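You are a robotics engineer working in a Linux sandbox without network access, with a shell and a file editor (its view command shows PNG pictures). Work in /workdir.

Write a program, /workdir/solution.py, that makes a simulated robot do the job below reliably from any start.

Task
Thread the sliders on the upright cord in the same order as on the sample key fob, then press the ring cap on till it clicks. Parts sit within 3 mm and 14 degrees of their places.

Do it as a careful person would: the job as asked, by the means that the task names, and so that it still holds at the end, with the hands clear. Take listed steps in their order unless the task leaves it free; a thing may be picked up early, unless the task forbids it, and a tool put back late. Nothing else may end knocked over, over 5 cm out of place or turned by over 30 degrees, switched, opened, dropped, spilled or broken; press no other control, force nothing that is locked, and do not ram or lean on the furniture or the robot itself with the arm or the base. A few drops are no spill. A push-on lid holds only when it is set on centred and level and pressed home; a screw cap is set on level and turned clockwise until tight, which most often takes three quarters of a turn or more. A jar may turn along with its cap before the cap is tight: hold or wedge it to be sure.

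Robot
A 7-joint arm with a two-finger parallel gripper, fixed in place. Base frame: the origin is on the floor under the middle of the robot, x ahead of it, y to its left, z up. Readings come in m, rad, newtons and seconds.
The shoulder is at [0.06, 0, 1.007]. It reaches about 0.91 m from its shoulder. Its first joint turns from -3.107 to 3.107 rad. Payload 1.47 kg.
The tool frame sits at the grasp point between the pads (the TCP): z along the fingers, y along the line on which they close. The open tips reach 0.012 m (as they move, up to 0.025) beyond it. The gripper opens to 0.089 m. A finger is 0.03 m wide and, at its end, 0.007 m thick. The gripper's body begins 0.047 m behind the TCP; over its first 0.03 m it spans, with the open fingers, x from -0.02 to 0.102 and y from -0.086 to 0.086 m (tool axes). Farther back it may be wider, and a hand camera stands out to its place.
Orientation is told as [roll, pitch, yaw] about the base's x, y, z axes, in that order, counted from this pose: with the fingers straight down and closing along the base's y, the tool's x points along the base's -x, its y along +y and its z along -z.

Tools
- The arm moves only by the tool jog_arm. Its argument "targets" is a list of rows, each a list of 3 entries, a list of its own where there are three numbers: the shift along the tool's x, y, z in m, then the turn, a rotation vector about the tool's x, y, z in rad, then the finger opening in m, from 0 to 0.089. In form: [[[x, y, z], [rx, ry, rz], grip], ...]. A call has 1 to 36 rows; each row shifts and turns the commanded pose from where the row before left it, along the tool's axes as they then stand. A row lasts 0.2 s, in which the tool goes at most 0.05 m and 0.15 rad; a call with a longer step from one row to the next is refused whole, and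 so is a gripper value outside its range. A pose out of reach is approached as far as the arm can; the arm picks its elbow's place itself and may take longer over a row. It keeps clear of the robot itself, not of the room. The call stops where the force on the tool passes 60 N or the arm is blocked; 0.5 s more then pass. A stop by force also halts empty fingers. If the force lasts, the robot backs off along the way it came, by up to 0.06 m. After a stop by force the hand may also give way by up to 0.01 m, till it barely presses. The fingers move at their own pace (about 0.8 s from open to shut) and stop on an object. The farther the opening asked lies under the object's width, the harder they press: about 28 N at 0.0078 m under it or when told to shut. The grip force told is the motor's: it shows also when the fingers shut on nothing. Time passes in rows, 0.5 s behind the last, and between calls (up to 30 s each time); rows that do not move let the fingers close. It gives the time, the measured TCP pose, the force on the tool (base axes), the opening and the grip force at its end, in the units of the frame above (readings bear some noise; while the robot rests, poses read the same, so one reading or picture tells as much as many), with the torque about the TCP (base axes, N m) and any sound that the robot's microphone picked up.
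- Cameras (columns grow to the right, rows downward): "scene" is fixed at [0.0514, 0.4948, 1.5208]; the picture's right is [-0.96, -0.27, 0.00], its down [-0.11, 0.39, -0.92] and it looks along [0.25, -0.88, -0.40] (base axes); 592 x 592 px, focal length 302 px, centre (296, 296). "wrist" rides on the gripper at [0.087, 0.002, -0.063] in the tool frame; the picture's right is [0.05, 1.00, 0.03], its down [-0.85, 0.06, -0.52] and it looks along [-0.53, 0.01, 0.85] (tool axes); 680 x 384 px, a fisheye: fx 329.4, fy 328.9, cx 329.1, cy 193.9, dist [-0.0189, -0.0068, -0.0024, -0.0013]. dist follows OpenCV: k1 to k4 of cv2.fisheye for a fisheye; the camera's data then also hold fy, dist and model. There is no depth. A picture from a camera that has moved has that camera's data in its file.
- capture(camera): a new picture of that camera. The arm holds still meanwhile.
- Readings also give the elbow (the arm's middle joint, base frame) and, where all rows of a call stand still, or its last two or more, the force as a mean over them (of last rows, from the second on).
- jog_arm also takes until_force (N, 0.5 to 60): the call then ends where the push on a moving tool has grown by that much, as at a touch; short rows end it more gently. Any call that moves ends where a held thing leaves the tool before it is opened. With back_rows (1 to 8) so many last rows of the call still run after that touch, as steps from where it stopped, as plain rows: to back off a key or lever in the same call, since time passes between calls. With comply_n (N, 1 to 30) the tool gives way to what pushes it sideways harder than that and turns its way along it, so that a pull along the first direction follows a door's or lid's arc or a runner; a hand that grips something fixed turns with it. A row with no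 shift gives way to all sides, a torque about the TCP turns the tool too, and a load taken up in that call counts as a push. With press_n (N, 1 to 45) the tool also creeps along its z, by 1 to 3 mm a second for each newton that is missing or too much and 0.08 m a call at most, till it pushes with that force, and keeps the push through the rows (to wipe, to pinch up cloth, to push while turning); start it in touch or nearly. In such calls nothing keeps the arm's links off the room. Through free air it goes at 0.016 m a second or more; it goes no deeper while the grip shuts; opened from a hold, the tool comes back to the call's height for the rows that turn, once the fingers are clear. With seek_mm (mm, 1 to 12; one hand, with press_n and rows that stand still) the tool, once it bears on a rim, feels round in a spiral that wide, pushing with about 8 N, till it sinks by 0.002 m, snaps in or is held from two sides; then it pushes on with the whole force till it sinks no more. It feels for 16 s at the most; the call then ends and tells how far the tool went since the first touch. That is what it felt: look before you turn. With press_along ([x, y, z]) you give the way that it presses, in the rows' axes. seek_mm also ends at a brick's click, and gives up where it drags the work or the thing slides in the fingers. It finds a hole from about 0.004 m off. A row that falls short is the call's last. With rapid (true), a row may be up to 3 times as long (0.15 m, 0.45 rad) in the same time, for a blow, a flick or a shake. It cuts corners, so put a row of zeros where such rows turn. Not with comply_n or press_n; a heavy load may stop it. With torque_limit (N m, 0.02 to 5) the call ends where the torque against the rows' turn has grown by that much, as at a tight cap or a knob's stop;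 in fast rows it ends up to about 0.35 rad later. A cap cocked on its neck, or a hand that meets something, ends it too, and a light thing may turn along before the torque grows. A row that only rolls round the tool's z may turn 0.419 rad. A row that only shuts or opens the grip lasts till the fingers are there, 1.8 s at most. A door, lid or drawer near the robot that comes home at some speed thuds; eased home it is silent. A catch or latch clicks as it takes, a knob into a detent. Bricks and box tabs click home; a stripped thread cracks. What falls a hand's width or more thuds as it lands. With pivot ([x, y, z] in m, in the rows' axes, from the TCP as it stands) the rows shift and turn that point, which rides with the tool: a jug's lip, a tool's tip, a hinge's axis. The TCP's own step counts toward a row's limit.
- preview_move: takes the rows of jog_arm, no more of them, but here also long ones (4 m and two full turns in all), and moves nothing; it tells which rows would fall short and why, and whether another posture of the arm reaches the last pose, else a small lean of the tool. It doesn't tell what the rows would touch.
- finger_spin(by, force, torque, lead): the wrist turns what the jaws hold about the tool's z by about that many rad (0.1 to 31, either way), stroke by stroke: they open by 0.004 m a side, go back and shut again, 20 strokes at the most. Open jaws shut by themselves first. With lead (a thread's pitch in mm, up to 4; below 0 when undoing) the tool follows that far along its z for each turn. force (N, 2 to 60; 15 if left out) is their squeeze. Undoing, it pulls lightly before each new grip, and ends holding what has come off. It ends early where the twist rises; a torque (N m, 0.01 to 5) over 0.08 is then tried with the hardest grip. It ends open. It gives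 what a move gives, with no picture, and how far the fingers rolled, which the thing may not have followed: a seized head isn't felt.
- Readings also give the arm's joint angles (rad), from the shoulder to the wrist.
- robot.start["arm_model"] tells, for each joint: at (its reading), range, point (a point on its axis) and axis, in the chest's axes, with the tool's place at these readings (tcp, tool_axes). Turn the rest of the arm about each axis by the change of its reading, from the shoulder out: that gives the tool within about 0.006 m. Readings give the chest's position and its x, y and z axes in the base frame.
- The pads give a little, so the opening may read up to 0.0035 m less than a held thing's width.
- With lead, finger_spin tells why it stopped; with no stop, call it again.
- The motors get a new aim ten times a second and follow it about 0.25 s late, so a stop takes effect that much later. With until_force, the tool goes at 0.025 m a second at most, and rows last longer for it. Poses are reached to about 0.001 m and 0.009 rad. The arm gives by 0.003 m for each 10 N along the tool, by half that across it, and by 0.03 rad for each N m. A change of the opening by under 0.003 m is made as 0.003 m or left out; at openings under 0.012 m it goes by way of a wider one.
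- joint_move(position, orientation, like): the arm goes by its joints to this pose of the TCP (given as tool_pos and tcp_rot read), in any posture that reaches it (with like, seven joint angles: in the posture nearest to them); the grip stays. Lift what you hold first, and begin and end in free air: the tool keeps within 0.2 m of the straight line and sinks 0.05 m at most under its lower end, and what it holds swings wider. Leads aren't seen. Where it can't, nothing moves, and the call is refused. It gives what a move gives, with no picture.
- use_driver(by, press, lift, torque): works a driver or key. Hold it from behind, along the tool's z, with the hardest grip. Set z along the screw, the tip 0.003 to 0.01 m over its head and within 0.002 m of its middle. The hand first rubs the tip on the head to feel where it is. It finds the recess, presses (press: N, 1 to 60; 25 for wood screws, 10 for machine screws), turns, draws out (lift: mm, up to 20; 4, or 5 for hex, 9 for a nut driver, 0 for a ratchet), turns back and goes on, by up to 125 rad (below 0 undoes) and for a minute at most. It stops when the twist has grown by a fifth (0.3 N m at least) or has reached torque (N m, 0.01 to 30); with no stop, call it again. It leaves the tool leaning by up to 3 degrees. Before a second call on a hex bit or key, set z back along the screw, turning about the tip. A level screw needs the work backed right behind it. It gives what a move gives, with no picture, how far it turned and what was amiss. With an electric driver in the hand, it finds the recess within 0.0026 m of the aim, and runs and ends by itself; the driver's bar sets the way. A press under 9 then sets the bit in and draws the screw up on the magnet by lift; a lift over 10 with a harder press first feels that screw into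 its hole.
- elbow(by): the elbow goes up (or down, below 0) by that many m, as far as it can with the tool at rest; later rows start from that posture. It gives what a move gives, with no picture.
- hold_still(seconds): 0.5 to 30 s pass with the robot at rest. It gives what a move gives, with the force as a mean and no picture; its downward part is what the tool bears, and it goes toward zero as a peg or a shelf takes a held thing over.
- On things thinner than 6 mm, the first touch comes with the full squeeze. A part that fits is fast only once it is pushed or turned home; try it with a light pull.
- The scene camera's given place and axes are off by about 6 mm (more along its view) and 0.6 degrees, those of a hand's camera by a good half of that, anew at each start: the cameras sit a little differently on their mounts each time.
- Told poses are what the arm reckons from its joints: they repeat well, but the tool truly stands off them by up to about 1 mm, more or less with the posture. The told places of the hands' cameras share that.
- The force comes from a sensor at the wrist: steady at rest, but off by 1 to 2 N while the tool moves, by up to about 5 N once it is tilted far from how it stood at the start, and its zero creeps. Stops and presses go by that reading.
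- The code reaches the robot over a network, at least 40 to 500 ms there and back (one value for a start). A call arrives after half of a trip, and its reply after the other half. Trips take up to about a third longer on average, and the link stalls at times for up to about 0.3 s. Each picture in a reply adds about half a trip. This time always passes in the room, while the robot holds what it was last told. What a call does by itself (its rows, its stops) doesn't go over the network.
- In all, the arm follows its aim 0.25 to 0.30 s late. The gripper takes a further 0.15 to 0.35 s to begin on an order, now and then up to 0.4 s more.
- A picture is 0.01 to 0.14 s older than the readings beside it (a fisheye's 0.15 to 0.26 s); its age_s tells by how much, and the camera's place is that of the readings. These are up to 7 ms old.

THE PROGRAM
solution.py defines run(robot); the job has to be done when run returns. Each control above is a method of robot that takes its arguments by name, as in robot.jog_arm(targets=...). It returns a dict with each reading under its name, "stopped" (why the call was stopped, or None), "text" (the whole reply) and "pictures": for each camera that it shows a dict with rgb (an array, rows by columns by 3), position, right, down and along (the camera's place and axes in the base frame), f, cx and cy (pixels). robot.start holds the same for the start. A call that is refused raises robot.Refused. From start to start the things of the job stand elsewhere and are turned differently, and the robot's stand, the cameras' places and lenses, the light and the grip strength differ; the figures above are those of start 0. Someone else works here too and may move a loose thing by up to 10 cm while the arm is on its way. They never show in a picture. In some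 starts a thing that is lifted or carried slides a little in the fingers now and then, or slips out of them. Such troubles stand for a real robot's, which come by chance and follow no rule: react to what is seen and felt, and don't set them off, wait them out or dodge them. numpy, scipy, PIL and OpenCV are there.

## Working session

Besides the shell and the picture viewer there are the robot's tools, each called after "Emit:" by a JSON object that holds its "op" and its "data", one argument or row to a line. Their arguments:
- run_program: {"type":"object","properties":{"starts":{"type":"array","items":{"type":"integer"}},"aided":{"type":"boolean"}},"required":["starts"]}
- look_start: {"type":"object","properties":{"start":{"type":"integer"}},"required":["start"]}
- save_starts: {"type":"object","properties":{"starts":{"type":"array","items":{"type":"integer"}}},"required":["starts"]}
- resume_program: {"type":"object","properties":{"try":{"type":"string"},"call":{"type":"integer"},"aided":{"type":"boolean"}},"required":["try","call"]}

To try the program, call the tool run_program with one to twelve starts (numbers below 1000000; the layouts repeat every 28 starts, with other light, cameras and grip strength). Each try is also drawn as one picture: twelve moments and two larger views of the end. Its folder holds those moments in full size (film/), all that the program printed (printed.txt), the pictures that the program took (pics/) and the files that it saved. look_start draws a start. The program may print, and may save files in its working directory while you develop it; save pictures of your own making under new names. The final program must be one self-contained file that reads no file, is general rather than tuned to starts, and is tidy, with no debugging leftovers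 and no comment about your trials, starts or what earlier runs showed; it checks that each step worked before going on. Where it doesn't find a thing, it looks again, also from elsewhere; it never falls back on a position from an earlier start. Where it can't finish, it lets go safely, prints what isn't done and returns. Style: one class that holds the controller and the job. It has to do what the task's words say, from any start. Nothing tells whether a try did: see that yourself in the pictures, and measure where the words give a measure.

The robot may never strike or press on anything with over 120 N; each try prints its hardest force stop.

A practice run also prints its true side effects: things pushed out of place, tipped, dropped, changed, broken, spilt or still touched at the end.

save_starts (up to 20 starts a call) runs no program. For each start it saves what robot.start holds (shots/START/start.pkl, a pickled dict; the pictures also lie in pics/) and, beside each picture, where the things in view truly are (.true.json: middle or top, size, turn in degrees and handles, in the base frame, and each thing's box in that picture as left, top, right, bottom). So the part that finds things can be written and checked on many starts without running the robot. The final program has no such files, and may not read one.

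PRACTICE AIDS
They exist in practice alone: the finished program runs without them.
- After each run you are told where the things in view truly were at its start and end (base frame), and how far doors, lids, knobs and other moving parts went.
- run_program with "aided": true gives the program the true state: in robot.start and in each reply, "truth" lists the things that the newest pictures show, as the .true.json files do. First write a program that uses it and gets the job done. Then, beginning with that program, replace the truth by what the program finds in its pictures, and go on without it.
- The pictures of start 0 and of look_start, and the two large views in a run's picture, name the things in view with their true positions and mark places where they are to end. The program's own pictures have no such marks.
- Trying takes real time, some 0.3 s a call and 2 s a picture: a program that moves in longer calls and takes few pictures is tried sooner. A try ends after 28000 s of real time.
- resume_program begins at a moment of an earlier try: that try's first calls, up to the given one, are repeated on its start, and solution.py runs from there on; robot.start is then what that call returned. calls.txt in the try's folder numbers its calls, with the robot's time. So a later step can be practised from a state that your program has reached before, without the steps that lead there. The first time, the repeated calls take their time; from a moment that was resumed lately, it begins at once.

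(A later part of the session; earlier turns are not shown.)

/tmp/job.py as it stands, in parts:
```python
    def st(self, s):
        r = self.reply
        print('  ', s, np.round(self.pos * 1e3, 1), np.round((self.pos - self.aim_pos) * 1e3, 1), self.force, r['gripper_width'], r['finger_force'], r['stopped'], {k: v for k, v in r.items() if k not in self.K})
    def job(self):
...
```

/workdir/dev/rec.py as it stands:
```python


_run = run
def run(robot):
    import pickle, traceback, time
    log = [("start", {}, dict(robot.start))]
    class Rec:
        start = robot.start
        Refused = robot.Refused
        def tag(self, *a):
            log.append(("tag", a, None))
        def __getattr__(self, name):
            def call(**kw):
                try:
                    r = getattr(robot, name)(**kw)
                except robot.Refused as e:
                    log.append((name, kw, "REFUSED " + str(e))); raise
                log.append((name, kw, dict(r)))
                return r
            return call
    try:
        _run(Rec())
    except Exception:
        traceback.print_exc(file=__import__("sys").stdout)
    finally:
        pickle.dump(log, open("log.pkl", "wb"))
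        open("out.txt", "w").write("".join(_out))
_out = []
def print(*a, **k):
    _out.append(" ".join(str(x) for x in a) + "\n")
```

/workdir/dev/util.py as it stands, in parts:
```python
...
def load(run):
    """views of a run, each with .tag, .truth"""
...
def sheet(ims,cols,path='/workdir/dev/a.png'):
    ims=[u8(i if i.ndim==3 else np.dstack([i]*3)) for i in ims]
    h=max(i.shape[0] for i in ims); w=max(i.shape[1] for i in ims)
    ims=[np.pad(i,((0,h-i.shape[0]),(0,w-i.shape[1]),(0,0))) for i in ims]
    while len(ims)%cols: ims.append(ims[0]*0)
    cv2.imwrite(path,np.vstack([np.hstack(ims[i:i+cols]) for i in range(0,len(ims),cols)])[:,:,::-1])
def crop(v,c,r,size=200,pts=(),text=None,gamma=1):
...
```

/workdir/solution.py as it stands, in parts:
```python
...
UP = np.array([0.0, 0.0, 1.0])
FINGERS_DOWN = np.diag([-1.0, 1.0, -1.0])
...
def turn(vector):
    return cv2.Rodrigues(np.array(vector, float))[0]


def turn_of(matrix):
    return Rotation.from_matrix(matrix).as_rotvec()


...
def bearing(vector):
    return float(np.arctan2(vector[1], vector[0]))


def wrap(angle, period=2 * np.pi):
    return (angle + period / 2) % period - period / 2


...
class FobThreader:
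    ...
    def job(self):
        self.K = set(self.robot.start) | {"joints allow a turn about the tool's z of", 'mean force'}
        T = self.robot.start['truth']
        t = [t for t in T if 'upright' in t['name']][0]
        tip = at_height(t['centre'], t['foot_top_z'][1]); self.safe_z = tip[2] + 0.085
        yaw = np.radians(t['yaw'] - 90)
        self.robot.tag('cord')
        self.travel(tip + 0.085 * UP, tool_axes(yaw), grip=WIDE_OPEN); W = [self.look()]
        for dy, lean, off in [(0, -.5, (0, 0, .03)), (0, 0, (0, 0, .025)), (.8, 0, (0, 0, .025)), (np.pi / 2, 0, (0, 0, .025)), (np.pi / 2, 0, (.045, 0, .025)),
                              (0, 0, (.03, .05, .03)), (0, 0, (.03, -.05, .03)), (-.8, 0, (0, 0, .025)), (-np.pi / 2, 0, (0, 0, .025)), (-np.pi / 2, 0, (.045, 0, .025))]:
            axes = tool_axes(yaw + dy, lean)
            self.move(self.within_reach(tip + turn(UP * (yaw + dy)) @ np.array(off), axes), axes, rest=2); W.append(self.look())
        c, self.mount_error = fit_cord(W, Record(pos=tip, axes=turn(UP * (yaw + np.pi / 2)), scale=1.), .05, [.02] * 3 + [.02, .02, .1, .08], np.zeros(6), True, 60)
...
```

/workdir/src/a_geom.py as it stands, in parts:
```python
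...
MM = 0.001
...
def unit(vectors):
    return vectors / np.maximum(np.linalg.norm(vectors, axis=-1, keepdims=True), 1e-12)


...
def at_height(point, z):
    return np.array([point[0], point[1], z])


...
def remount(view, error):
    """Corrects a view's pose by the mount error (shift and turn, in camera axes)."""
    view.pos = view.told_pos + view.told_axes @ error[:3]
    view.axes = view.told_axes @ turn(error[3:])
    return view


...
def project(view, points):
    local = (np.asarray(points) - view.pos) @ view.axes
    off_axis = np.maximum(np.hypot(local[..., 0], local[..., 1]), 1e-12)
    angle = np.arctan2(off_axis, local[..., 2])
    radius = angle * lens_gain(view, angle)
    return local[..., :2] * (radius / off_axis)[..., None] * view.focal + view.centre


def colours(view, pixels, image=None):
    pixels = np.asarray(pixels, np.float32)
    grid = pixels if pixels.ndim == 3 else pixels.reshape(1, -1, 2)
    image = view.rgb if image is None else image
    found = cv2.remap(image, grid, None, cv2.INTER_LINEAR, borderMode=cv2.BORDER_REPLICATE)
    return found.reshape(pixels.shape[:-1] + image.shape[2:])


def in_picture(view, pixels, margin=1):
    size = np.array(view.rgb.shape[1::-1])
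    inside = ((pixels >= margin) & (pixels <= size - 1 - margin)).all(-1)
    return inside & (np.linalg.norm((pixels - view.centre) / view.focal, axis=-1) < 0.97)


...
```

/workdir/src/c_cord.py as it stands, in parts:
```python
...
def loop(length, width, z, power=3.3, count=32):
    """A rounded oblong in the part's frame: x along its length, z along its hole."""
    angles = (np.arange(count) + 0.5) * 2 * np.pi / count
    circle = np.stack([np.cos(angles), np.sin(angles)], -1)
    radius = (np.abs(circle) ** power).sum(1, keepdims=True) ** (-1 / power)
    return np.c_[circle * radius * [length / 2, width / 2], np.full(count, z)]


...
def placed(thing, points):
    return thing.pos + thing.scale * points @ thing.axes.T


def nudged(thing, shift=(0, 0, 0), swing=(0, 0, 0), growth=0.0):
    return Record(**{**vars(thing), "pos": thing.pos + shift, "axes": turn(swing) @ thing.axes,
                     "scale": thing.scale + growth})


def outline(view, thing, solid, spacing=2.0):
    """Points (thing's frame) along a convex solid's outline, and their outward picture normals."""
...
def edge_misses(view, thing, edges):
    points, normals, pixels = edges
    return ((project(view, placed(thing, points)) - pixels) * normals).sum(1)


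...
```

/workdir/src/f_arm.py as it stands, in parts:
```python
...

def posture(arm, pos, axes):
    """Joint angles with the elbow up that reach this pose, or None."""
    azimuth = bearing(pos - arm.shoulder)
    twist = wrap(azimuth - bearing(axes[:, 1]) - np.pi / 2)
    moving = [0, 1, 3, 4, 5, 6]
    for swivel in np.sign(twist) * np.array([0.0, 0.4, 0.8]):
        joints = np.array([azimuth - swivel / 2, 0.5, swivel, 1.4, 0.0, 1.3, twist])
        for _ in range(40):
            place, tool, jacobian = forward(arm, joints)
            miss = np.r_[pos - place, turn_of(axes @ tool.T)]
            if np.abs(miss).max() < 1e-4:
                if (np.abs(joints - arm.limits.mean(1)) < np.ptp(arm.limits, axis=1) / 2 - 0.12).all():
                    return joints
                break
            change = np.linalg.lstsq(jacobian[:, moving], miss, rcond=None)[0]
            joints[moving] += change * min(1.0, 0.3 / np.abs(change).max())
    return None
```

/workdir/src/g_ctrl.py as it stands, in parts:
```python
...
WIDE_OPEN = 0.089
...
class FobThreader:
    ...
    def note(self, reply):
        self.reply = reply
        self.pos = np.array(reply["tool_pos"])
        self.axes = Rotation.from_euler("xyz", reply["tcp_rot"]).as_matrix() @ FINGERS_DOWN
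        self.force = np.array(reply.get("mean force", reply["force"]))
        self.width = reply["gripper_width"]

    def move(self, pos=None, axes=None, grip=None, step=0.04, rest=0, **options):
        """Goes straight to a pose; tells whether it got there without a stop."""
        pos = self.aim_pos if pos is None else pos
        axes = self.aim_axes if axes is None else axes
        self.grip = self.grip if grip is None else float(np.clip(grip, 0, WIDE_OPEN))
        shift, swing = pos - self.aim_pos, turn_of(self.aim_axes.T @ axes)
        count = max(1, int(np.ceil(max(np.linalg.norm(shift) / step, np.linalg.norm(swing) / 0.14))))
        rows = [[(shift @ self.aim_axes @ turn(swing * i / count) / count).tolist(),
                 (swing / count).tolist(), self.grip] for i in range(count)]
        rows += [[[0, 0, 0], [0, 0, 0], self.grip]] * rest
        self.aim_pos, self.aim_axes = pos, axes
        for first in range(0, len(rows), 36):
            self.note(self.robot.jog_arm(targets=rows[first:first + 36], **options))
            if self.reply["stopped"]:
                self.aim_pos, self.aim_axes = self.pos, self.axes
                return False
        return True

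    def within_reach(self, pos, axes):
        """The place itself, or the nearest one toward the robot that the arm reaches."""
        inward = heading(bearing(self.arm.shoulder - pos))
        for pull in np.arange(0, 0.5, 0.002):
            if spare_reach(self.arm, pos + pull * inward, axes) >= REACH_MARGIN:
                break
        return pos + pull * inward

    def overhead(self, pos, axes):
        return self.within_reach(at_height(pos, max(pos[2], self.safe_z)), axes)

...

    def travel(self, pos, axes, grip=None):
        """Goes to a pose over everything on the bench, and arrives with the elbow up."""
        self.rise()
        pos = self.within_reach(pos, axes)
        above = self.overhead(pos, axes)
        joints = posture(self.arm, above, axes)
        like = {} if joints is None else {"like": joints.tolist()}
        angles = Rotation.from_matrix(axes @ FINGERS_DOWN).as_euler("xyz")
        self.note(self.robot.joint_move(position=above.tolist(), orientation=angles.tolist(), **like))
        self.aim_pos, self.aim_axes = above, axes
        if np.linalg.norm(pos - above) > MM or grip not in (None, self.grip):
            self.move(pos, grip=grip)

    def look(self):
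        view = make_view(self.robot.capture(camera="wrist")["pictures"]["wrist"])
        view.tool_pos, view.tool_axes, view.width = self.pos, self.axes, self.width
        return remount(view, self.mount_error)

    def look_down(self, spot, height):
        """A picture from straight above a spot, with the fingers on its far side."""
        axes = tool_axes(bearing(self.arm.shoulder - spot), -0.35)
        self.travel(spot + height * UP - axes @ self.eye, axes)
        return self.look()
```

```bash
cd /workdir; cat > /tmp/t5.py <<'E'
exec(open('dev/util.py').read())
run='runs/009_start5'
log=pickle.load(open(run+'/log.pkl','rb'))
print(log[-2][2]['text']); print(log[-1])
for i,(n,kw,r) in enumerate(log):
    if n=='joint_move' and not isinstance(r,str): print(np.round(kw['like'],2),r['t'])
V=[v for v in load(run) if v.tag[0]=='part']
sheet([crop(v,(340,230),150,190) for v in V[:33]],10)
E
python3 /tmp/t5.py
```

```text
t: 149.2
tool_pos: [0.618, -0.2223, 1.0041]
tcp_rot: [0.0, 0.0, -0.26]
force: [-0.3, -0.5, -0.6]
ft_torque: [0.05, -0.04, -0.02]
gripper_width: 0.0108
finger_force: 27.9
joint angles: [-1.175, 0.939, 1.464, 1.281, -0.937, 1.658, -2.782]
elbow: [0.201, -0.201, 1.1759]
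joints allow a turn about the tool's z of: [6.283, -0.349]
chest position: [-0.0001, -0.0, 1.0069]
chest axes: [[1.0, 0.0, 0.0], [0.0, 1.0, 0.0001], [0.0, -0.0001, 1.0]]
('joint_move', {'position': [0.6595862336410192, -0.12550953986027275, 1.004], 'orientation': [0.0, 0.0, -1.4803519294552316], 'like': [-0.20612366861832582, 0.49665581581792784, -0.0, 1.2645847180037109, -5.895482978007542e-05, 1.3805032863763291, -1.8678837042275067]}, 'REFUSED it found no way there; nothing moved')
[-0.15  0.46 -0.    1.32 -0.    1.36 -0.24] 3.8
[ 0.31 -0.16 -0.    2.2   0.17  0.84 -0.54] 35.0
[-0.21  0.5  -0.    1.27 -0.    1.38 -1.87] 50.7
[ 0.14 -0.02 -0.    2.05  0.09  0.82 -0.26] 67.9
[-0.19  0.13 -0.    1.85  0.09  0.92 -0.32] 81.9
[ 0.12  0.6  -0.    1.11  0.27  1.57 -2.05] 99.8
[-0.21  0.5  -0.    1.26 -0.    1.38 -1.87] 117.5Traceback (most recent call last):
  File "/tmp/t5.py", line 6, in <module>
    if n=='joint_move' and not isinstance(r,str): print(np.round(kw['like'],2),r['t'])
                                                                 ~~^^^^^^^^
KeyError: 'like'
```

View /workdir/dev/a.png

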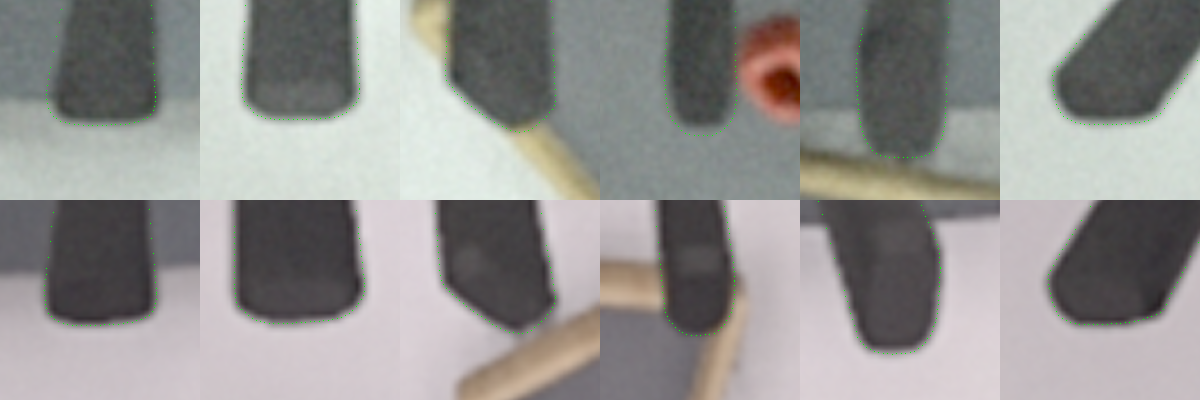

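```bash
cd /workdir; rm -f dev/a.png; python3 - <<'E'
s=open('src/g_ctrl.py').read()
a=s.index('    def move('); b=s.index('    def within_reach')
s=s[:a]+'''    def follow(self, poses, grip=None, step=0.04, rest=0, **options):
        """Goes through the poses on straight lines; tells whether it did so without a stop."""
        self.grip = self.grip if grip is None else float(np.clip(grip, 0, WIDE_OPEN))
        rows = []
        for pos, axes in poses:
            shift, swing = pos - self.aim_pos, turn_of(self.aim_axes.T @ axes)
            count = max(1, int(np.ceil(max(np.linalg.norm(shift) / step, np.linalg.norm(swing) / 0.145))))
            rows += [[(shift @ self.aim_axes @ turn(swing * i / count) / count).tolist(),
                      (swing / count).tolist(), self.grip] for i in range(count)]
            self.aim_pos, self.aim_axes = pos, axes
        rows += [[[0, 0, 0], [0, 0, 0], self.grip]] * rest
        for first in range(0, len(rows), 36):
            self.note(self.robot.jog_arm(targets=rows[first:first + 36], **options))
            if self.reply["stopped"]:
                self.aim_pos, self.aim_axes = self.pos, self.axes
                return False
        return True

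    def move(self, pos=None, axes=None, **options):
        return self.follow([(self.aim_pos if pos is None else pos,
                             self.aim_axes if axes is None else axes)], **options)

'''+s[b:]
a=s.index('    def travel('); b=s.index('    def look(self')
s=s[:a]+'''    def travel(self, pos, axes, grip=None):
        """Goes to a pose over everything on the bench, turning the way that the wrist allows."""
        pos = self.within_reach(pos, axes)
        start, end = self.overhead(self.aim_pos, self.aim_axes), self.overhead(pos, axes)
        spin = bearing(axes[:, 1]) - bearing(self.aim_axes[:, 1])
        unwind = self.reply["joint angles"][6] - wrist_twist(self.arm, end, axes)
        unwind += bearing(end - self.arm.shoulder) - bearing(start - self.arm.shoulder)
        spin = unwind + wrap(spin - unwind)
        tilt = turn_of(self.aim_axes.T @ turn(-spin * UP) @ axes)
        count = int(max(np.hypot(spin, np.linalg.norm(tilt)) / 0.13, np.linalg.norm(end - start) / 0.035))
        poses = []
        for share in np.linspace(0, 1, count + 2):
            between = turn(share * spin * UP) @ self.aim_axes @ turn(share * tilt)
            poses.append((self.within_reach(start + share * (end - start), between), between))
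        if not self.follow(poses, grip):
            return False
        self.raise_elbow()
        return self.move(pos)

    def raise_elbow(self):
        joints = posture(self.arm, self.aim_pos, self.aim_axes)
        if joints is None or np.abs(joints - self.reply["joint angles"]).max() < 0.5:
            return
        angles = Rotation.from_matrix(self.aim_axes @ FINGERS_DOWN).as_euler("xyz")
        print("   raise elbow", self.reply["joint angles"], np.round(joints, 2))  #DBG
        try:
            self.note(self.robot.joint_move(position=self.aim_pos.tolist(),
                                            orientation=angles.tolist(), like=joints.tolist()))
        except self.robot.Refused:
            print("   refused")  #DBG
            self.note(self.robot.elbow(by=0.1))

'''+s[b:]
open('src/g_ctrl.py','w').write(s)
s=open('src/f_arm.py').read()
s=s.replace('''def posture(arm''','''def wrist_twist(arm, pos, axes):
    """About what the last joint reads at this pose when the elbow is up."""
    return wrap(bearing(pos - arm.hand * axes[:, 2] - arm.shoulder) - bearing(axes[:, 1]) - np.pi / 2)


def posture(arm''').replace("twist = wrap(azimuth - bearing(axes[:, 1]) - np.pi / 2)","twist = wrist_twist(arm, pos, axes)")
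open('src/f_arm.py','w').write(s)
s=open('/tmp/job.py').read()
s=s.replace("r['stopped'], {k: v for k, v in r.items() if k not in self.K}","(r['stopped'] or '')[:40], {k: v for k, v in r.items() if k not in self.K and 'stopped' not in k}")
open('/tmp/job.py','w').write(s)
E
cat src/*.py /tmp/job.py dev/rec.py > solution.py
```

```text
(no output)
```

Emit:
{"op": "run_program", "data": {
  "starts": [5],
  "aided": true
}}

```text
start 5: the program ran to its end; ended at 329 s after 246 calls; force stops 0; side effects: fob cap was dropped, not set down; picture: runs/010_start5/film.png
truly, at the start (base frame, m): silver grooved slider middle [0.564, 0.208, 0.802], turned 43.0 degrees; teal ceramic slider middle [0.647, 0.1, 0.803], turned -70.0 degrees; white ceramic slider middle [0.619, 0.19, 0.803], turned -57.0 degrees; copper crystal slider middle [0.618, -0.222, 0.805], turned -15.0 degrees; red ceramic slider middle [0.677, -0.191, 0.803], turned -53.0 degrees; teal ceramic slider middle [0.57, 0.146, 0.803], turned 46.0 degrees; silver grooved slider middle [0.642, -0.268, 0.801], turned -23.0 degrees; ring cap middle [0.608, -0.268, 0.809], turned 49.0 degrees; findings tray middle [0.636, -0.233, 0.797], turned -98.0 degrees; upright leather cord middle [0.657, -0.09, 0.86], turned -85.0 degrees; sample key fob middle [0.679, -0.428, 0.862], turned -69.0 degrees
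truly, at the end (base frame, m): silver grooved slider middle [0.656, -0.09, 0.824], turned 98.0 degrees; teal ceramic slider middle [0.658, -0.09, 0.835], turned -79.0 degrees; white ceramic slider middle [0.658, -0.09, 0.847], turned -78.0 degrees; copper crystal slider middle [0.658, -0.09, 0.862], turned -82.0 degrees; red ceramic slider middle [0.658, -0.09, 0.876], turned 97.0 degrees; silver grooved slider middle [0.789, -0.08, 0.798], turned -25.0 degrees; ring cap middle [0.699, -0.032, 0.797], turned -114.0 degrees; upright leather cord middle [0.657, -0.09, 0.86], turned -83.0 degrees; glue cap middle [0.841, 0.0, 0.861], turned -51.0 degrees; findings tray middle [0.636, -0.239, 0.797], turned -98.0 degrees; glue bottle middle [0.841, 0.0, 0.832], turned -51.0 degrees; polishing cloth middle [0.838, -0.107, 0.793], its own corners [[0.763, -0.056, 0.793], [0.789, -0.177, 0.794], [0.91, -0.157, 0.793], [0.885, -0.037, 0.793]], 100% lying open; bead tray middle [0.602, 0.141, 0.797], turned -71.0 degrees; leather bangle middle [0.887, -0.254, 0.799], turned -92.0 degrees; leather bangle middle [0.841, -0.357, 0.799], turned 30.0 degrees; sample key fob middle [0.679, -0.428, 0.862], turned -69.0 degrees
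truly, parts that move: kitchen scale tare button slides from 0 (shut) to 2 (open) mm: -0 at the start, -0 to -0 on the way, -0 at the end; turntable plate turns from 0 (shut) to 360 (open) degrees: 0 at the start, 0 to 0 on the way, 0 at the end; turntable switch slides from 0 (shut) to 23 (open) mm: 0 at the start, 0 to 0 on the way, 0 at the end
```

```bash
cd /workdir; sed -n '/^copper/,$p' runs/010*/out.txt | grep -v -E "open|shut|over" | cut -c1-200; grep -E "raise|refus" runs/010*/out.txt
```

```text
copper 0 0 (0, 0) [0.015, 0.011, 0.016]
   down [ 617.5 -223.   821.7] [-0.5 -1.  -0.8] [-0.7 -0.7  2.4] 0.0191 0.1  {}
   cord now [-0.31 -0.03 -0.  ]
   off [ 0.82 -0.9  -1.05]
   in [656.2 -91.2 937.7] [-0.2 -1.  -2.5] [-0.7  0.2  0.1] 0.0108 24.8  {}
   deep [655.  -90.5 892.2] [-1.4 -0.3 -3. ] [-0.2 -0.5 -0.4] 0.0108 26.1  {}
red 0 0 (0, 0.001) [0.019, 0.015, 0.012]
   down [ 676.3 -192.1  821.4] [-0.7 -1.1 -1.1] [-1.1  0.2  2.8] 0.0229 0.0  {}
   cord now [-0.35  0.23  0.  ]
   off [ 0.81  0.19 -2.75]
   in [657.4 -91.3 936.1] [-0.  -1.3 -4. ] [-0.5 -0.2  0. ] 0.0152 23.1  {}
   deep [657.3 -91.1 899.7] [-0.1 -1.1 -4. ] [-0.2 -0.2 -0.2] 0.0152 23.2  {}
teal 0 0 (0.002, 0) [0.019, 0.015, 0.012]
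   down [569.6 144.6 821.5] [0. 0. 0.] [-0.9  0.3  0.6] 0.0231 0.1 stopped in row 8: the force on the tool  {}
   cord now [-0.21  0.31 -0.  ]
   off [ 1.31 -0.12  0.64]
   in [658.2 -93.5 943. ] [1.4 0.5 3.8] [-0.7 -0.1  5.7] 0.0 21.7  {}
   deep [658.  -93.  943.2] [0. 0. 0.] [-0.3  0.3  1.1] 0.0 21.9 stopped in row 3: the force on the tool  {}
silver 1 -0.25 (0, 0) [0.015, 0.011, 0.01]
   down [ 642.4 -265.6  824.4] [-0.5  0.2 -1. ] [-0.2 -0.1  0.5] 0.0229 0.1  {}
   cord now [-0.26  0.04 -0.  ]
   off [ 0.5  -1.66  1.04]
   in [653.8 -91.3 947. ] [-0.4 -0.5  3.9] [-0.4 -0.4  4.9] 0.0143 27.7  {}
   deep [653.1 -90.8 930.8] [-1.1 -0.   0.1] [-0.7 -0.3 -0.2] 0.0143 27.6  {}
ring 0 0 (0, 0) [0.015, 0.011, 0.025]
   down [ 607.2 -268.8  821.7] [-0.8 -0.8 -0.8] [-0.3  0.2 -0.2] 0.0191 0.0  {}
   cord now [ 0.03  0.36 -0.  ]
   off [ 0.44 -1.16  0.94]
   in [656.3 -90.3 944.2] [-0.1 -0.   3.8] [-0.8  0.1  5.4] 0.0108 27.5  {}
   press [656.7 -91.3 944.3] [ 0.3 -1.   5.4] [-0.9  0.3  6.6] 0.0108 27.8  {}
   press [656.5 -91.2 944.2] [ 0.1 -0.9  6.8] [-0.8  0.1  9. ] 0.0108 28.5  {}
   press [657.  -91.4 943.9] [ 0.6 -1.1  8. ] [-0.7  0.3  9.7] 0.0108 27.3  {}
   press [657.3 -91.  943.3] [ 0.9 -0.7  8.9] [-0.5  0.2 10.8] 0.0108 28.0  {}
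   press [657.6 -90.3 942.8] [ 1.2 -0.   9.9] [-0.4  0.3 11.6] 0.0108 27.6  {}
   press [657.4 -90.8 941.3] [ 1.  -0.5  9.9] [-0.3  0.5 11.5] 0.0108 28.0  {}
   press [657.6 -90.7 939.2] [ 1.2 -0.4  9.3] [-0.5  0.2 10.5] 0.0108 27.9  {}
   press [657.  -90.6 936.7] [ 0.6 -0.3  8.3] [-0.4  0.2  9.8] 0.0103 28.2  {}
   press [657.4 -91.  935.2] [ 1.  -0.7  8.3] [-0.1  0.4  9.6] 0.0103 28.3  {}
   press [657.1 -90.7 933.3] [ 0.7 -0.4  7.9] [-0.1  0.4  9.5] 0.0103 27.6  {}
```

```bash
cd /workdir; sed -n '/^teal 0/,/^ring/p' runs/010*/out.txt | grep -E "shut|over" | cut -c1-200; cat > /tmp/t5.py <<'E'
exec(open('dev/util.py').read())
run='runs/010_start5'
log=pickle.load(open(run+'/log.pkl','rb'))
S=set()
for n,kw,r in log:
    if isinstance(r,dict):
        for l in r['text'].split('\n'):
            if not re.match(r'(t|tool_pos|tcp_rot|force|ft_torque|gripper_width|finger_force|joint angles|elbow|chest \w+|joints allow.*|mean force):',l): S.add(re.sub(r'\d+','#',l))
print(*S,sep='\n')
V=[v for v in load(run) if v.tag[0]=='part']
sheet([crop(v,(340,230),130,160,text=str(v.call)) for v in V[:20]+V[30:40]+V[50:78]+V[84:88:3]],10)
E
python3 /tmp/t5.py
```

```text
   shut [569.1 144.9 821.6] [-0.5  0.3  0.1] [-0.59  0.14 -0.01] 0.0 20.3  {}
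   over [656.7 -93.3 944.8] [-0.1  0.7 -0.4] [-0.5  0.   0.1] 0.0 21.1  {}
   shut [ 642.3 -265.7  824.5] [-0.6  0.1 -0.9] [-0.38 -0.19  0.55] 0.0143 27.5  {}
   over [652.7 -91.6 949.1] [-1.5 -0.8  0. ] [-0.3 -0.2 -0.3] 0.0143 27.5  {}
heard: thud
stopped in row #: the force on the tool changed by as much as was asked; the commanded pose now lies on the row's line, as far along as the tool got
taken
```

View /workdir/dev/a.png

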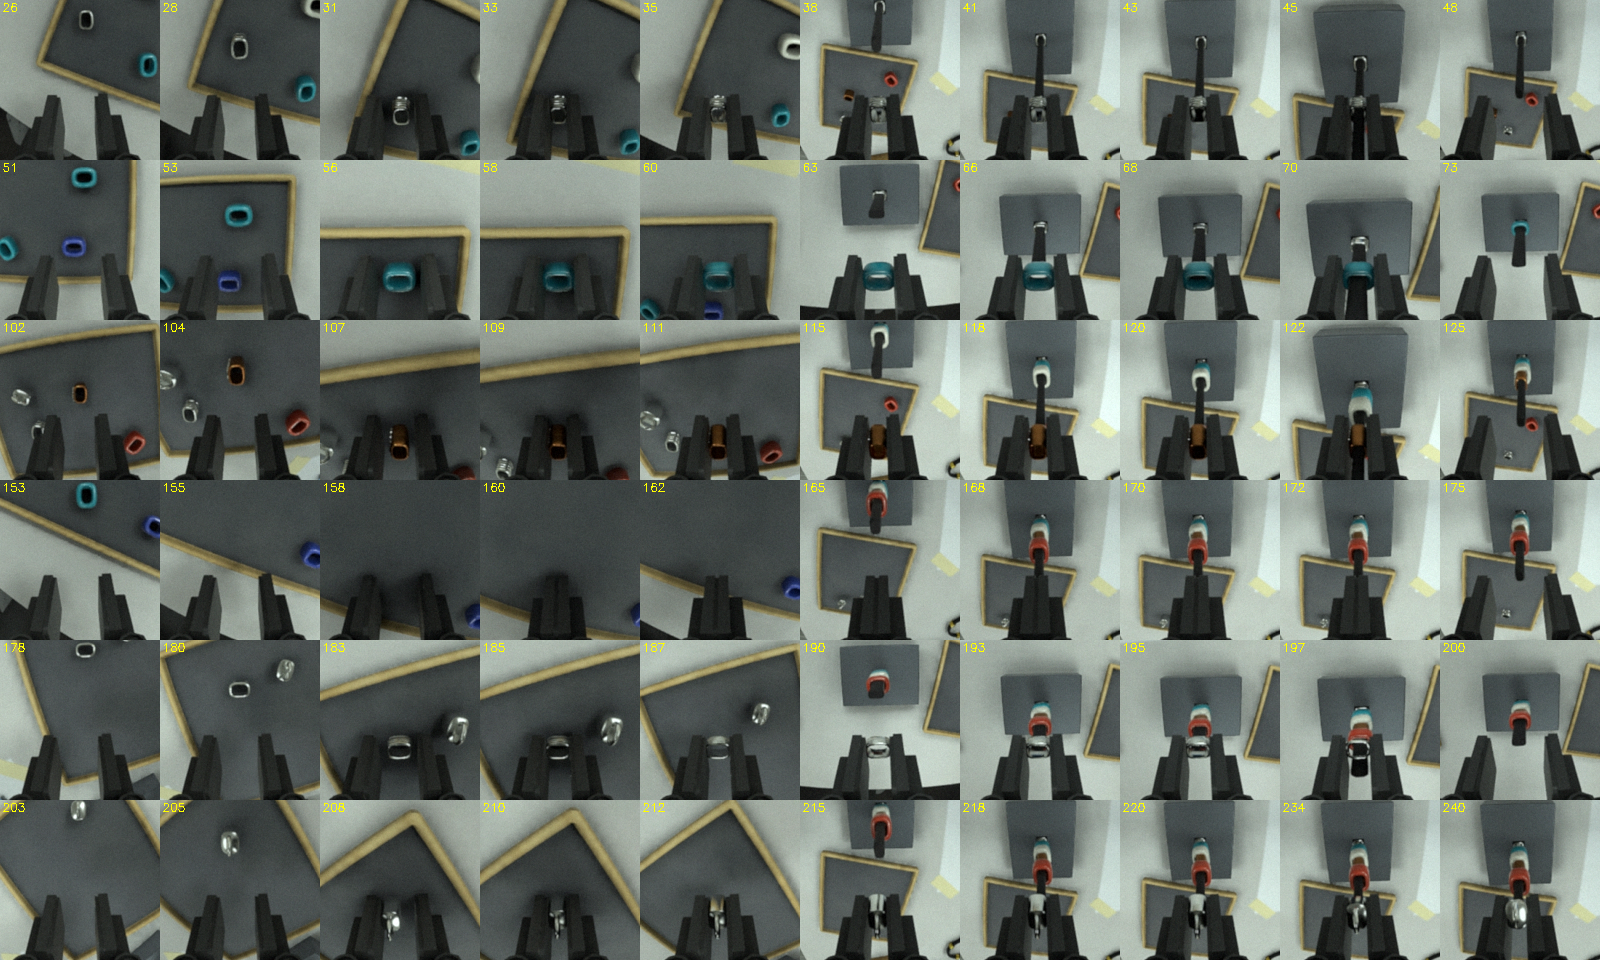

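```bash
cd /workdir; python3 - <<'E'
import json,os,numpy as np,collections
D=collections.defaultdict(list)
for s in os.listdir('shots'):
    T=json.load(open(f'shots/{s}/pics/000_wrist.true.json'))['things']
    c=[t for t in T if 'cord' in t['name']]
    if not c: continue
    k=c[0]['size'][2]/.119
    for t in T:
        D[t['name']].append(np.r_[np.array(t['size'])/k,(c[0]['foot_top_z'][1]-np.array(t['foot_top_z']))/k]*1e3)
for n,v in D.items(): print(n,len(v),np.round(np.mean(v,0),2),np.round(np.std(v,0),1))
E
cat > src/d_parts.py <<'E'

# ---------------------------------------------------------------- sliders and cap

CERAMICS = ("teal", "blue", "red", "white")
SIZES = {"silver": np.array([14.6, 10.6, 10.3]) * MM,
         "copper": np.array([14.6, 10.6, 16.5]) * MM,
         "cap": np.array([14.6, 10.6, 15.0]) * MM,
         **{kind: np.array([19.2, 15.2, 12.4]) * MM for kind in CERAMICS}}
HOLE = np.array([11.8, 7.8]) * MM
CAP_HEIGHT = 25.2 * MM
RING_RADIUS, RING_WIRE = 4.9 * MM, 1.0 * MM


def part_solid(kind):
    """A part's body, with its origin in the middle of its foot."""
    length, width, height = SIZES[kind]
    if kind not in CERAMICS:
        return np.vstack([loop(length, width, z) for z in (0.3 * MM, height - 0.3 * MM)])
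    return np.vstack([loop(length - inset, width - inset, z)
                      for inset, rise in np.array([[4.0, 0.0], [1.4, 0.8], [0.0, 3.0]]) * MM
                      for z in (rise, height - rise)])


def curve_normals(view, thing, points):
    """Outward picture normals of a closed convex curve."""
    pixels = project(view, placed(thing, points))
    tangent = unit(np.roll(pixels, -1, 0) - np.roll(pixels, 1, 0))
    normals = np.c_[tangent[:, 1], -tangent[:, 0]]
    return normals * np.sign((normals * (pixels - pixels.mean(0))).sum())


def part_contours(view, part):
    """Edge points of a part, their normals, and which of them border its dark hole."""
    length, width, height = SIZES[part.kind]
    sight = unit(view.pos - part.pos) @ part.axes
    contours = [(*outline(view, part, part_solid(part.kind)), False)]
    face = height if sight[2] > 0 else 0.0
    if abs(sight[2]) > 0.3:
        if part.kind != "cap" or sight[2] < 0:
            rim = loop(*HOLE, face, count=40)
            contours.append((rim, curve_normals(view, part, rim), True))
        if part.kind not in CERAMICS and abs(sight[2]) < 0.997:
            rim = loop(length, width, abs(face - 0.3 * MM), count=48)
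            near = rim[:, :2] @ sight[:2] > 0
            contours.append((rim[near], curve_normals(view, part, rim)[near], False))
    if part.kind == "cap":
        angles = np.linspace(-0.3, np.pi + 0.3, 16)
        spoke = np.c_[np.cos(angles), 0 * angles, np.sin(angles)]
        wire = (CAP_HEIGHT - RING_WIRE - RING_RADIUS) * UP + RING_RADIUS * spoke
        side = unit(np.cross(np.cross(spoke, [0, 1, 0]), sight)) * RING_WIRE
        for edge in (wire + side, wire - side):
            normals = unit(project(view, placed(part, edge)) - project(view, placed(part, wire)))
            contours.append((edge, normals, False))
    return (np.vstack([c[0] for c in contours]), np.vstack([c[1] for c in contours]),
            np.concatenate([np.full(len(c[0]), c[2]) for c in contours]))


def edge_strength(inside, outside, hole):
    """0..1 for the colour step across an edge; a hole has to be darker than its rim."""
    step = np.sqrt(((outside - inside) ** 2).mean(-1)) / ((outside + inside).mean(-1) / 4 + 40)
    step = np.where(hole & ((outside - inside).sum(-1) < 0), 0, step)
    return step / (step + 0.35)


def spot_part(view, part, yaws, radius):
    """Tries turns about the upright and level shifts; gives the best match with its score."""
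    middle = placed(part, UP * SIZES[part.kind][2] / 2)
    smooth = cv2.GaussianBlur(view.rgb, (0, 0), 0.6)
    shifts = np.stack(np.meshgrid(*[np.arange(-radius, radius + 1)] * 2), -1).reshape(-1, 2)
    best = None
    for yaw in yaws:
        trial = nudged(part, middle + turn(yaw * UP) @ (part.pos - middle) - part.pos, yaw * UP)
        points, normals, hole = part_contours(view, trial)
        pixels = project(view, placed(trial, points))[:, None] + shifts
        scores = edge_strength(colours(view, pixels - normals[:, None], smooth),
                               colours(view, pixels + normals[:, None], smooth), hole[:, None]).mean(0)
        if best is None or scores.max() > best.score:
            best, shift = trial, shifts[scores.argmax()]
            best.score = float(scores.max())
    gain = (project(view, middle + MM * np.eye(3)[:2]) - project(view, middle)).T / MM
    return nudged(best, np.r_[np.linalg.solve(gain, shift), 0])


def part_edges(view, part, search):
    """The edges found near a part's contours, and how strong each is."""
    points, normals, hole = part_contours(view, part)
    pixels = project(view, placed(part, points))
    steps = np.arange(-search, search + 0.01, 0.1)
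    probes = pixels[:, None] + steps[:, None] * normals[:, None]
    smooth = cv2.GaussianBlur(view.rgb, (0, 0), 0.6)
    inside, outside = (colours(view, probes + d * normals[:, None], smooth) for d in (-0.7, 0.7))
    step = np.linalg.norm(outside - inside, axis=-1)
    peak = (step > np.roll(step, 1, 1)) & (step >= np.roll(step, -1, 1)) & (np.abs(steps) < search - 0.05)
    strength = edge_strength(inside, outside, hole[:, None]) * peak
    best = np.argmax(strength * np.exp(-(steps / search) ** 2 / 2), axis=1)
    weights = strength[np.arange(len(best)), best] * in_picture(view, pixels, 3)
    return (points, normals, pixels + steps[best, None] * normals), weights


def fit_part(views, part, freedoms):
    """Refines a part's pose. Each row of freedoms is a likely change: shift (3) and turn (3)."""
    x = np.zeros(len(freedoms))
    apply = lambda x: nudged(part, (x @ freedoms)[:3], (x @ freedoms)[3:])

    def misses(x):
        trial = apply(x)
        return np.concatenate([edge_misses(view, trial, edges) * weights
                               for view, (edges, weights) in zip(views, found)] + [x / 3])

    for search in (3.0, 2.0, 1.5):
        found = [part_edges(view, apply(x), search) for view in views]
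        x = least_squares(misses, x, loss="soft_l1", f_scale=0.2, max_nfev=8).x
    result = apply(x)
    result.scores = [float(part_edges(view, result, 1.0)[1].mean()) for view in views]
    result.score = min(result.scores)
    return result


def resting_freedoms(rise=0.0):
    return np.diag([0.002, 0.002, rise, 0, 0, 0.15])[[0, 1, 2, 5]]

E
cat > /tmp/t6.py <<'E'
exec(open('dev/util.py').read())
np.set_printoptions(precision=2,suppress=True,linewidth=200)
run='runs/010_start5'; V=load(run)
_,c,m=[kw for n,kw,r in pickle.load(open(run+'/log.pkl','rb')) if n=='tag' and kw[0]=='cal'][0]
V=[remount(v,m) for v in V if v.tag[0]=='part']; ims=[]
for k in (0,1,2,3,4,6,7):
    W=V[10*k:10*k+3]; t=W[0].tag[1]; kind=t['name'].split()[0].replace('ring','cap')
    foot=at_height(t['centre'],t['foot_top_z'][0])
    p=Record(kind=kind,pos=foot+[.002,.002,0],axes=np.eye(3),scale=1.)
    t0=time.time()
    for v in W[:2]:
        q=spot_part(v,p,np.arange(0,np.pi,.13),10); print(kind,'spot',(q.pos-foot)*1e3,round(wrap(np.degrees(bearing(q.axes[:,0]))-t['yaw'],180),1),round(q.score,2),end=' | ')
    q=fit_part(W,q,resting_freedoms(.002)); print('fit',(q.pos-foot)*1e3,round(wrap(np.degrees(bearing(q.axes[:,0]))-t['yaw'],180),1),np.array(q.scores),round(time.time()-t0,2))
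    ims+=[crop(v,project(v,q.pos+.008*UP),36,250,[project(v,placed(q,part_contours(v,q)[0]))],gamma=.7) for v in W]
sheet(ims[:12]+ims[15:],6)
E
rm -f dev/a.png; python3 /tmp/t6.py
```

```text
silver grooved slider 43 [ 14.57  10.81  10.24 122.38 112.14] [0.3 0.3 0.3 0.6 0.5]
teal ceramic slider 48 [ 19.25  15.43  12.37 122.38 110.  ] [0.3 0.2 0.3 0.5 0.5]
white ceramic slider 24 [ 19.25  15.43  12.37 122.23 110.02] [0.3 0.2 0.3 0.5 0.5]
copper crystal slider 24 [ 14.55  10.77  16.52 122.48 105.92] [0.3 0.3 0.3 0.6 0.6]
ring cap 23 [ 14.56  10.75  25.36 122.53  97.08] [0.3 0.3 0.3 0.5 0.6]
upright leather cord 24 [ 14.55  10.77 119.   118.96   0.  ] [0.3 0.3 0.  0.4 0. ]
findings tray 11 [166.28 135.66  11.55 127.26 115.52] [10.2  8.7  1.1  0.5  1. ]
red ceramic slider 23 [ 19.24  15.43  12.39 122.32 110.01] [0.3 0.2 0.3 0.5 0.5]
blue ceramic slider 16 [ 19.19  15.49  12.37 122.38 110.  ] [0.3 0.2 0.3 0.5 0.5]
bead tray 14 [221.48 143.34  11.49 127.54 115.67] [11.8  9.   1.   0.4  0.7]
sample key fob 3 [ 82.28  72.09 139.06 126.82 -12.61] [0.2 0.1 0.1 0.1 0.6]
glue cap 2 [18.01 16.92 33.3  74.78 42.04] [0.2 0.2 0.1 0.3 0.2]
glue bottle 1 [ 25.73  25.73  80.41 127.58  47.17] [0. 0. 0. 0. 0.]
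silver spot [-1.02 -1.95  0.  ] 1.7 0.6 | silver spot [-0.2 -1.5  0. ] 1.7 0.54 | fit [-0.85 -2.2  -1.7 ] -0.3 [0.52 0.49 0.29] 0.25
teal spot [-0.14 -0.71  0.  ] 1.7 0.59 | teal spot [ 0.09 -0.94  0.  ] 1.7 0.52 | fit [ 0.26 -0.92 -0.17] 2.3 [0.47 0.4  0.26] 0.25
white spot [ 0.05 -0.32  0.  ] -3.8 0.68 | white spot [ 0.6  -0.38  0.  ] -3.8 0.56 | fit [ 0.39 -0.27  0.36] -1.7 [0.61 0.42 0.33] 0.27
copper spot [ 0.51 -1.14  0.  ] 6.3 0.47 | copper spot [ 0.38 -1.7   0.  ] -1.1 0.47 | fit [ 0.85 -1.64 -0.5 ] -7.3 [0.31 0.36 0.25] 0.3
red spot [-0.94 -2.59  0.  ] 44.3 0.36 | red spot [ 0.87 -3.64  0.  ] 14.5 0.26 | fit [ 1.09 -3.4  -0.04] 16.2 [0.12 0.19 0.13] 0.27
silver spot [0.05 2.37 0.  ] -0.6 0.2 | silver spot [-1.68 -1.51  0.  ] -90.0 0.22 | fit [-2.11 -2.39  2.52] -89.2 [0.16 0.15 0.13] 0.25
cap spot [ 0.54 -3.13  0.  ] -50.2 0.25 | cap spot [ 1.88 -4.1   0.  ] 10.6 0.28 | fit [ 1.57 -4.15 -0.43] 7.8 [0.15 0.23 0.18] 0.24
```

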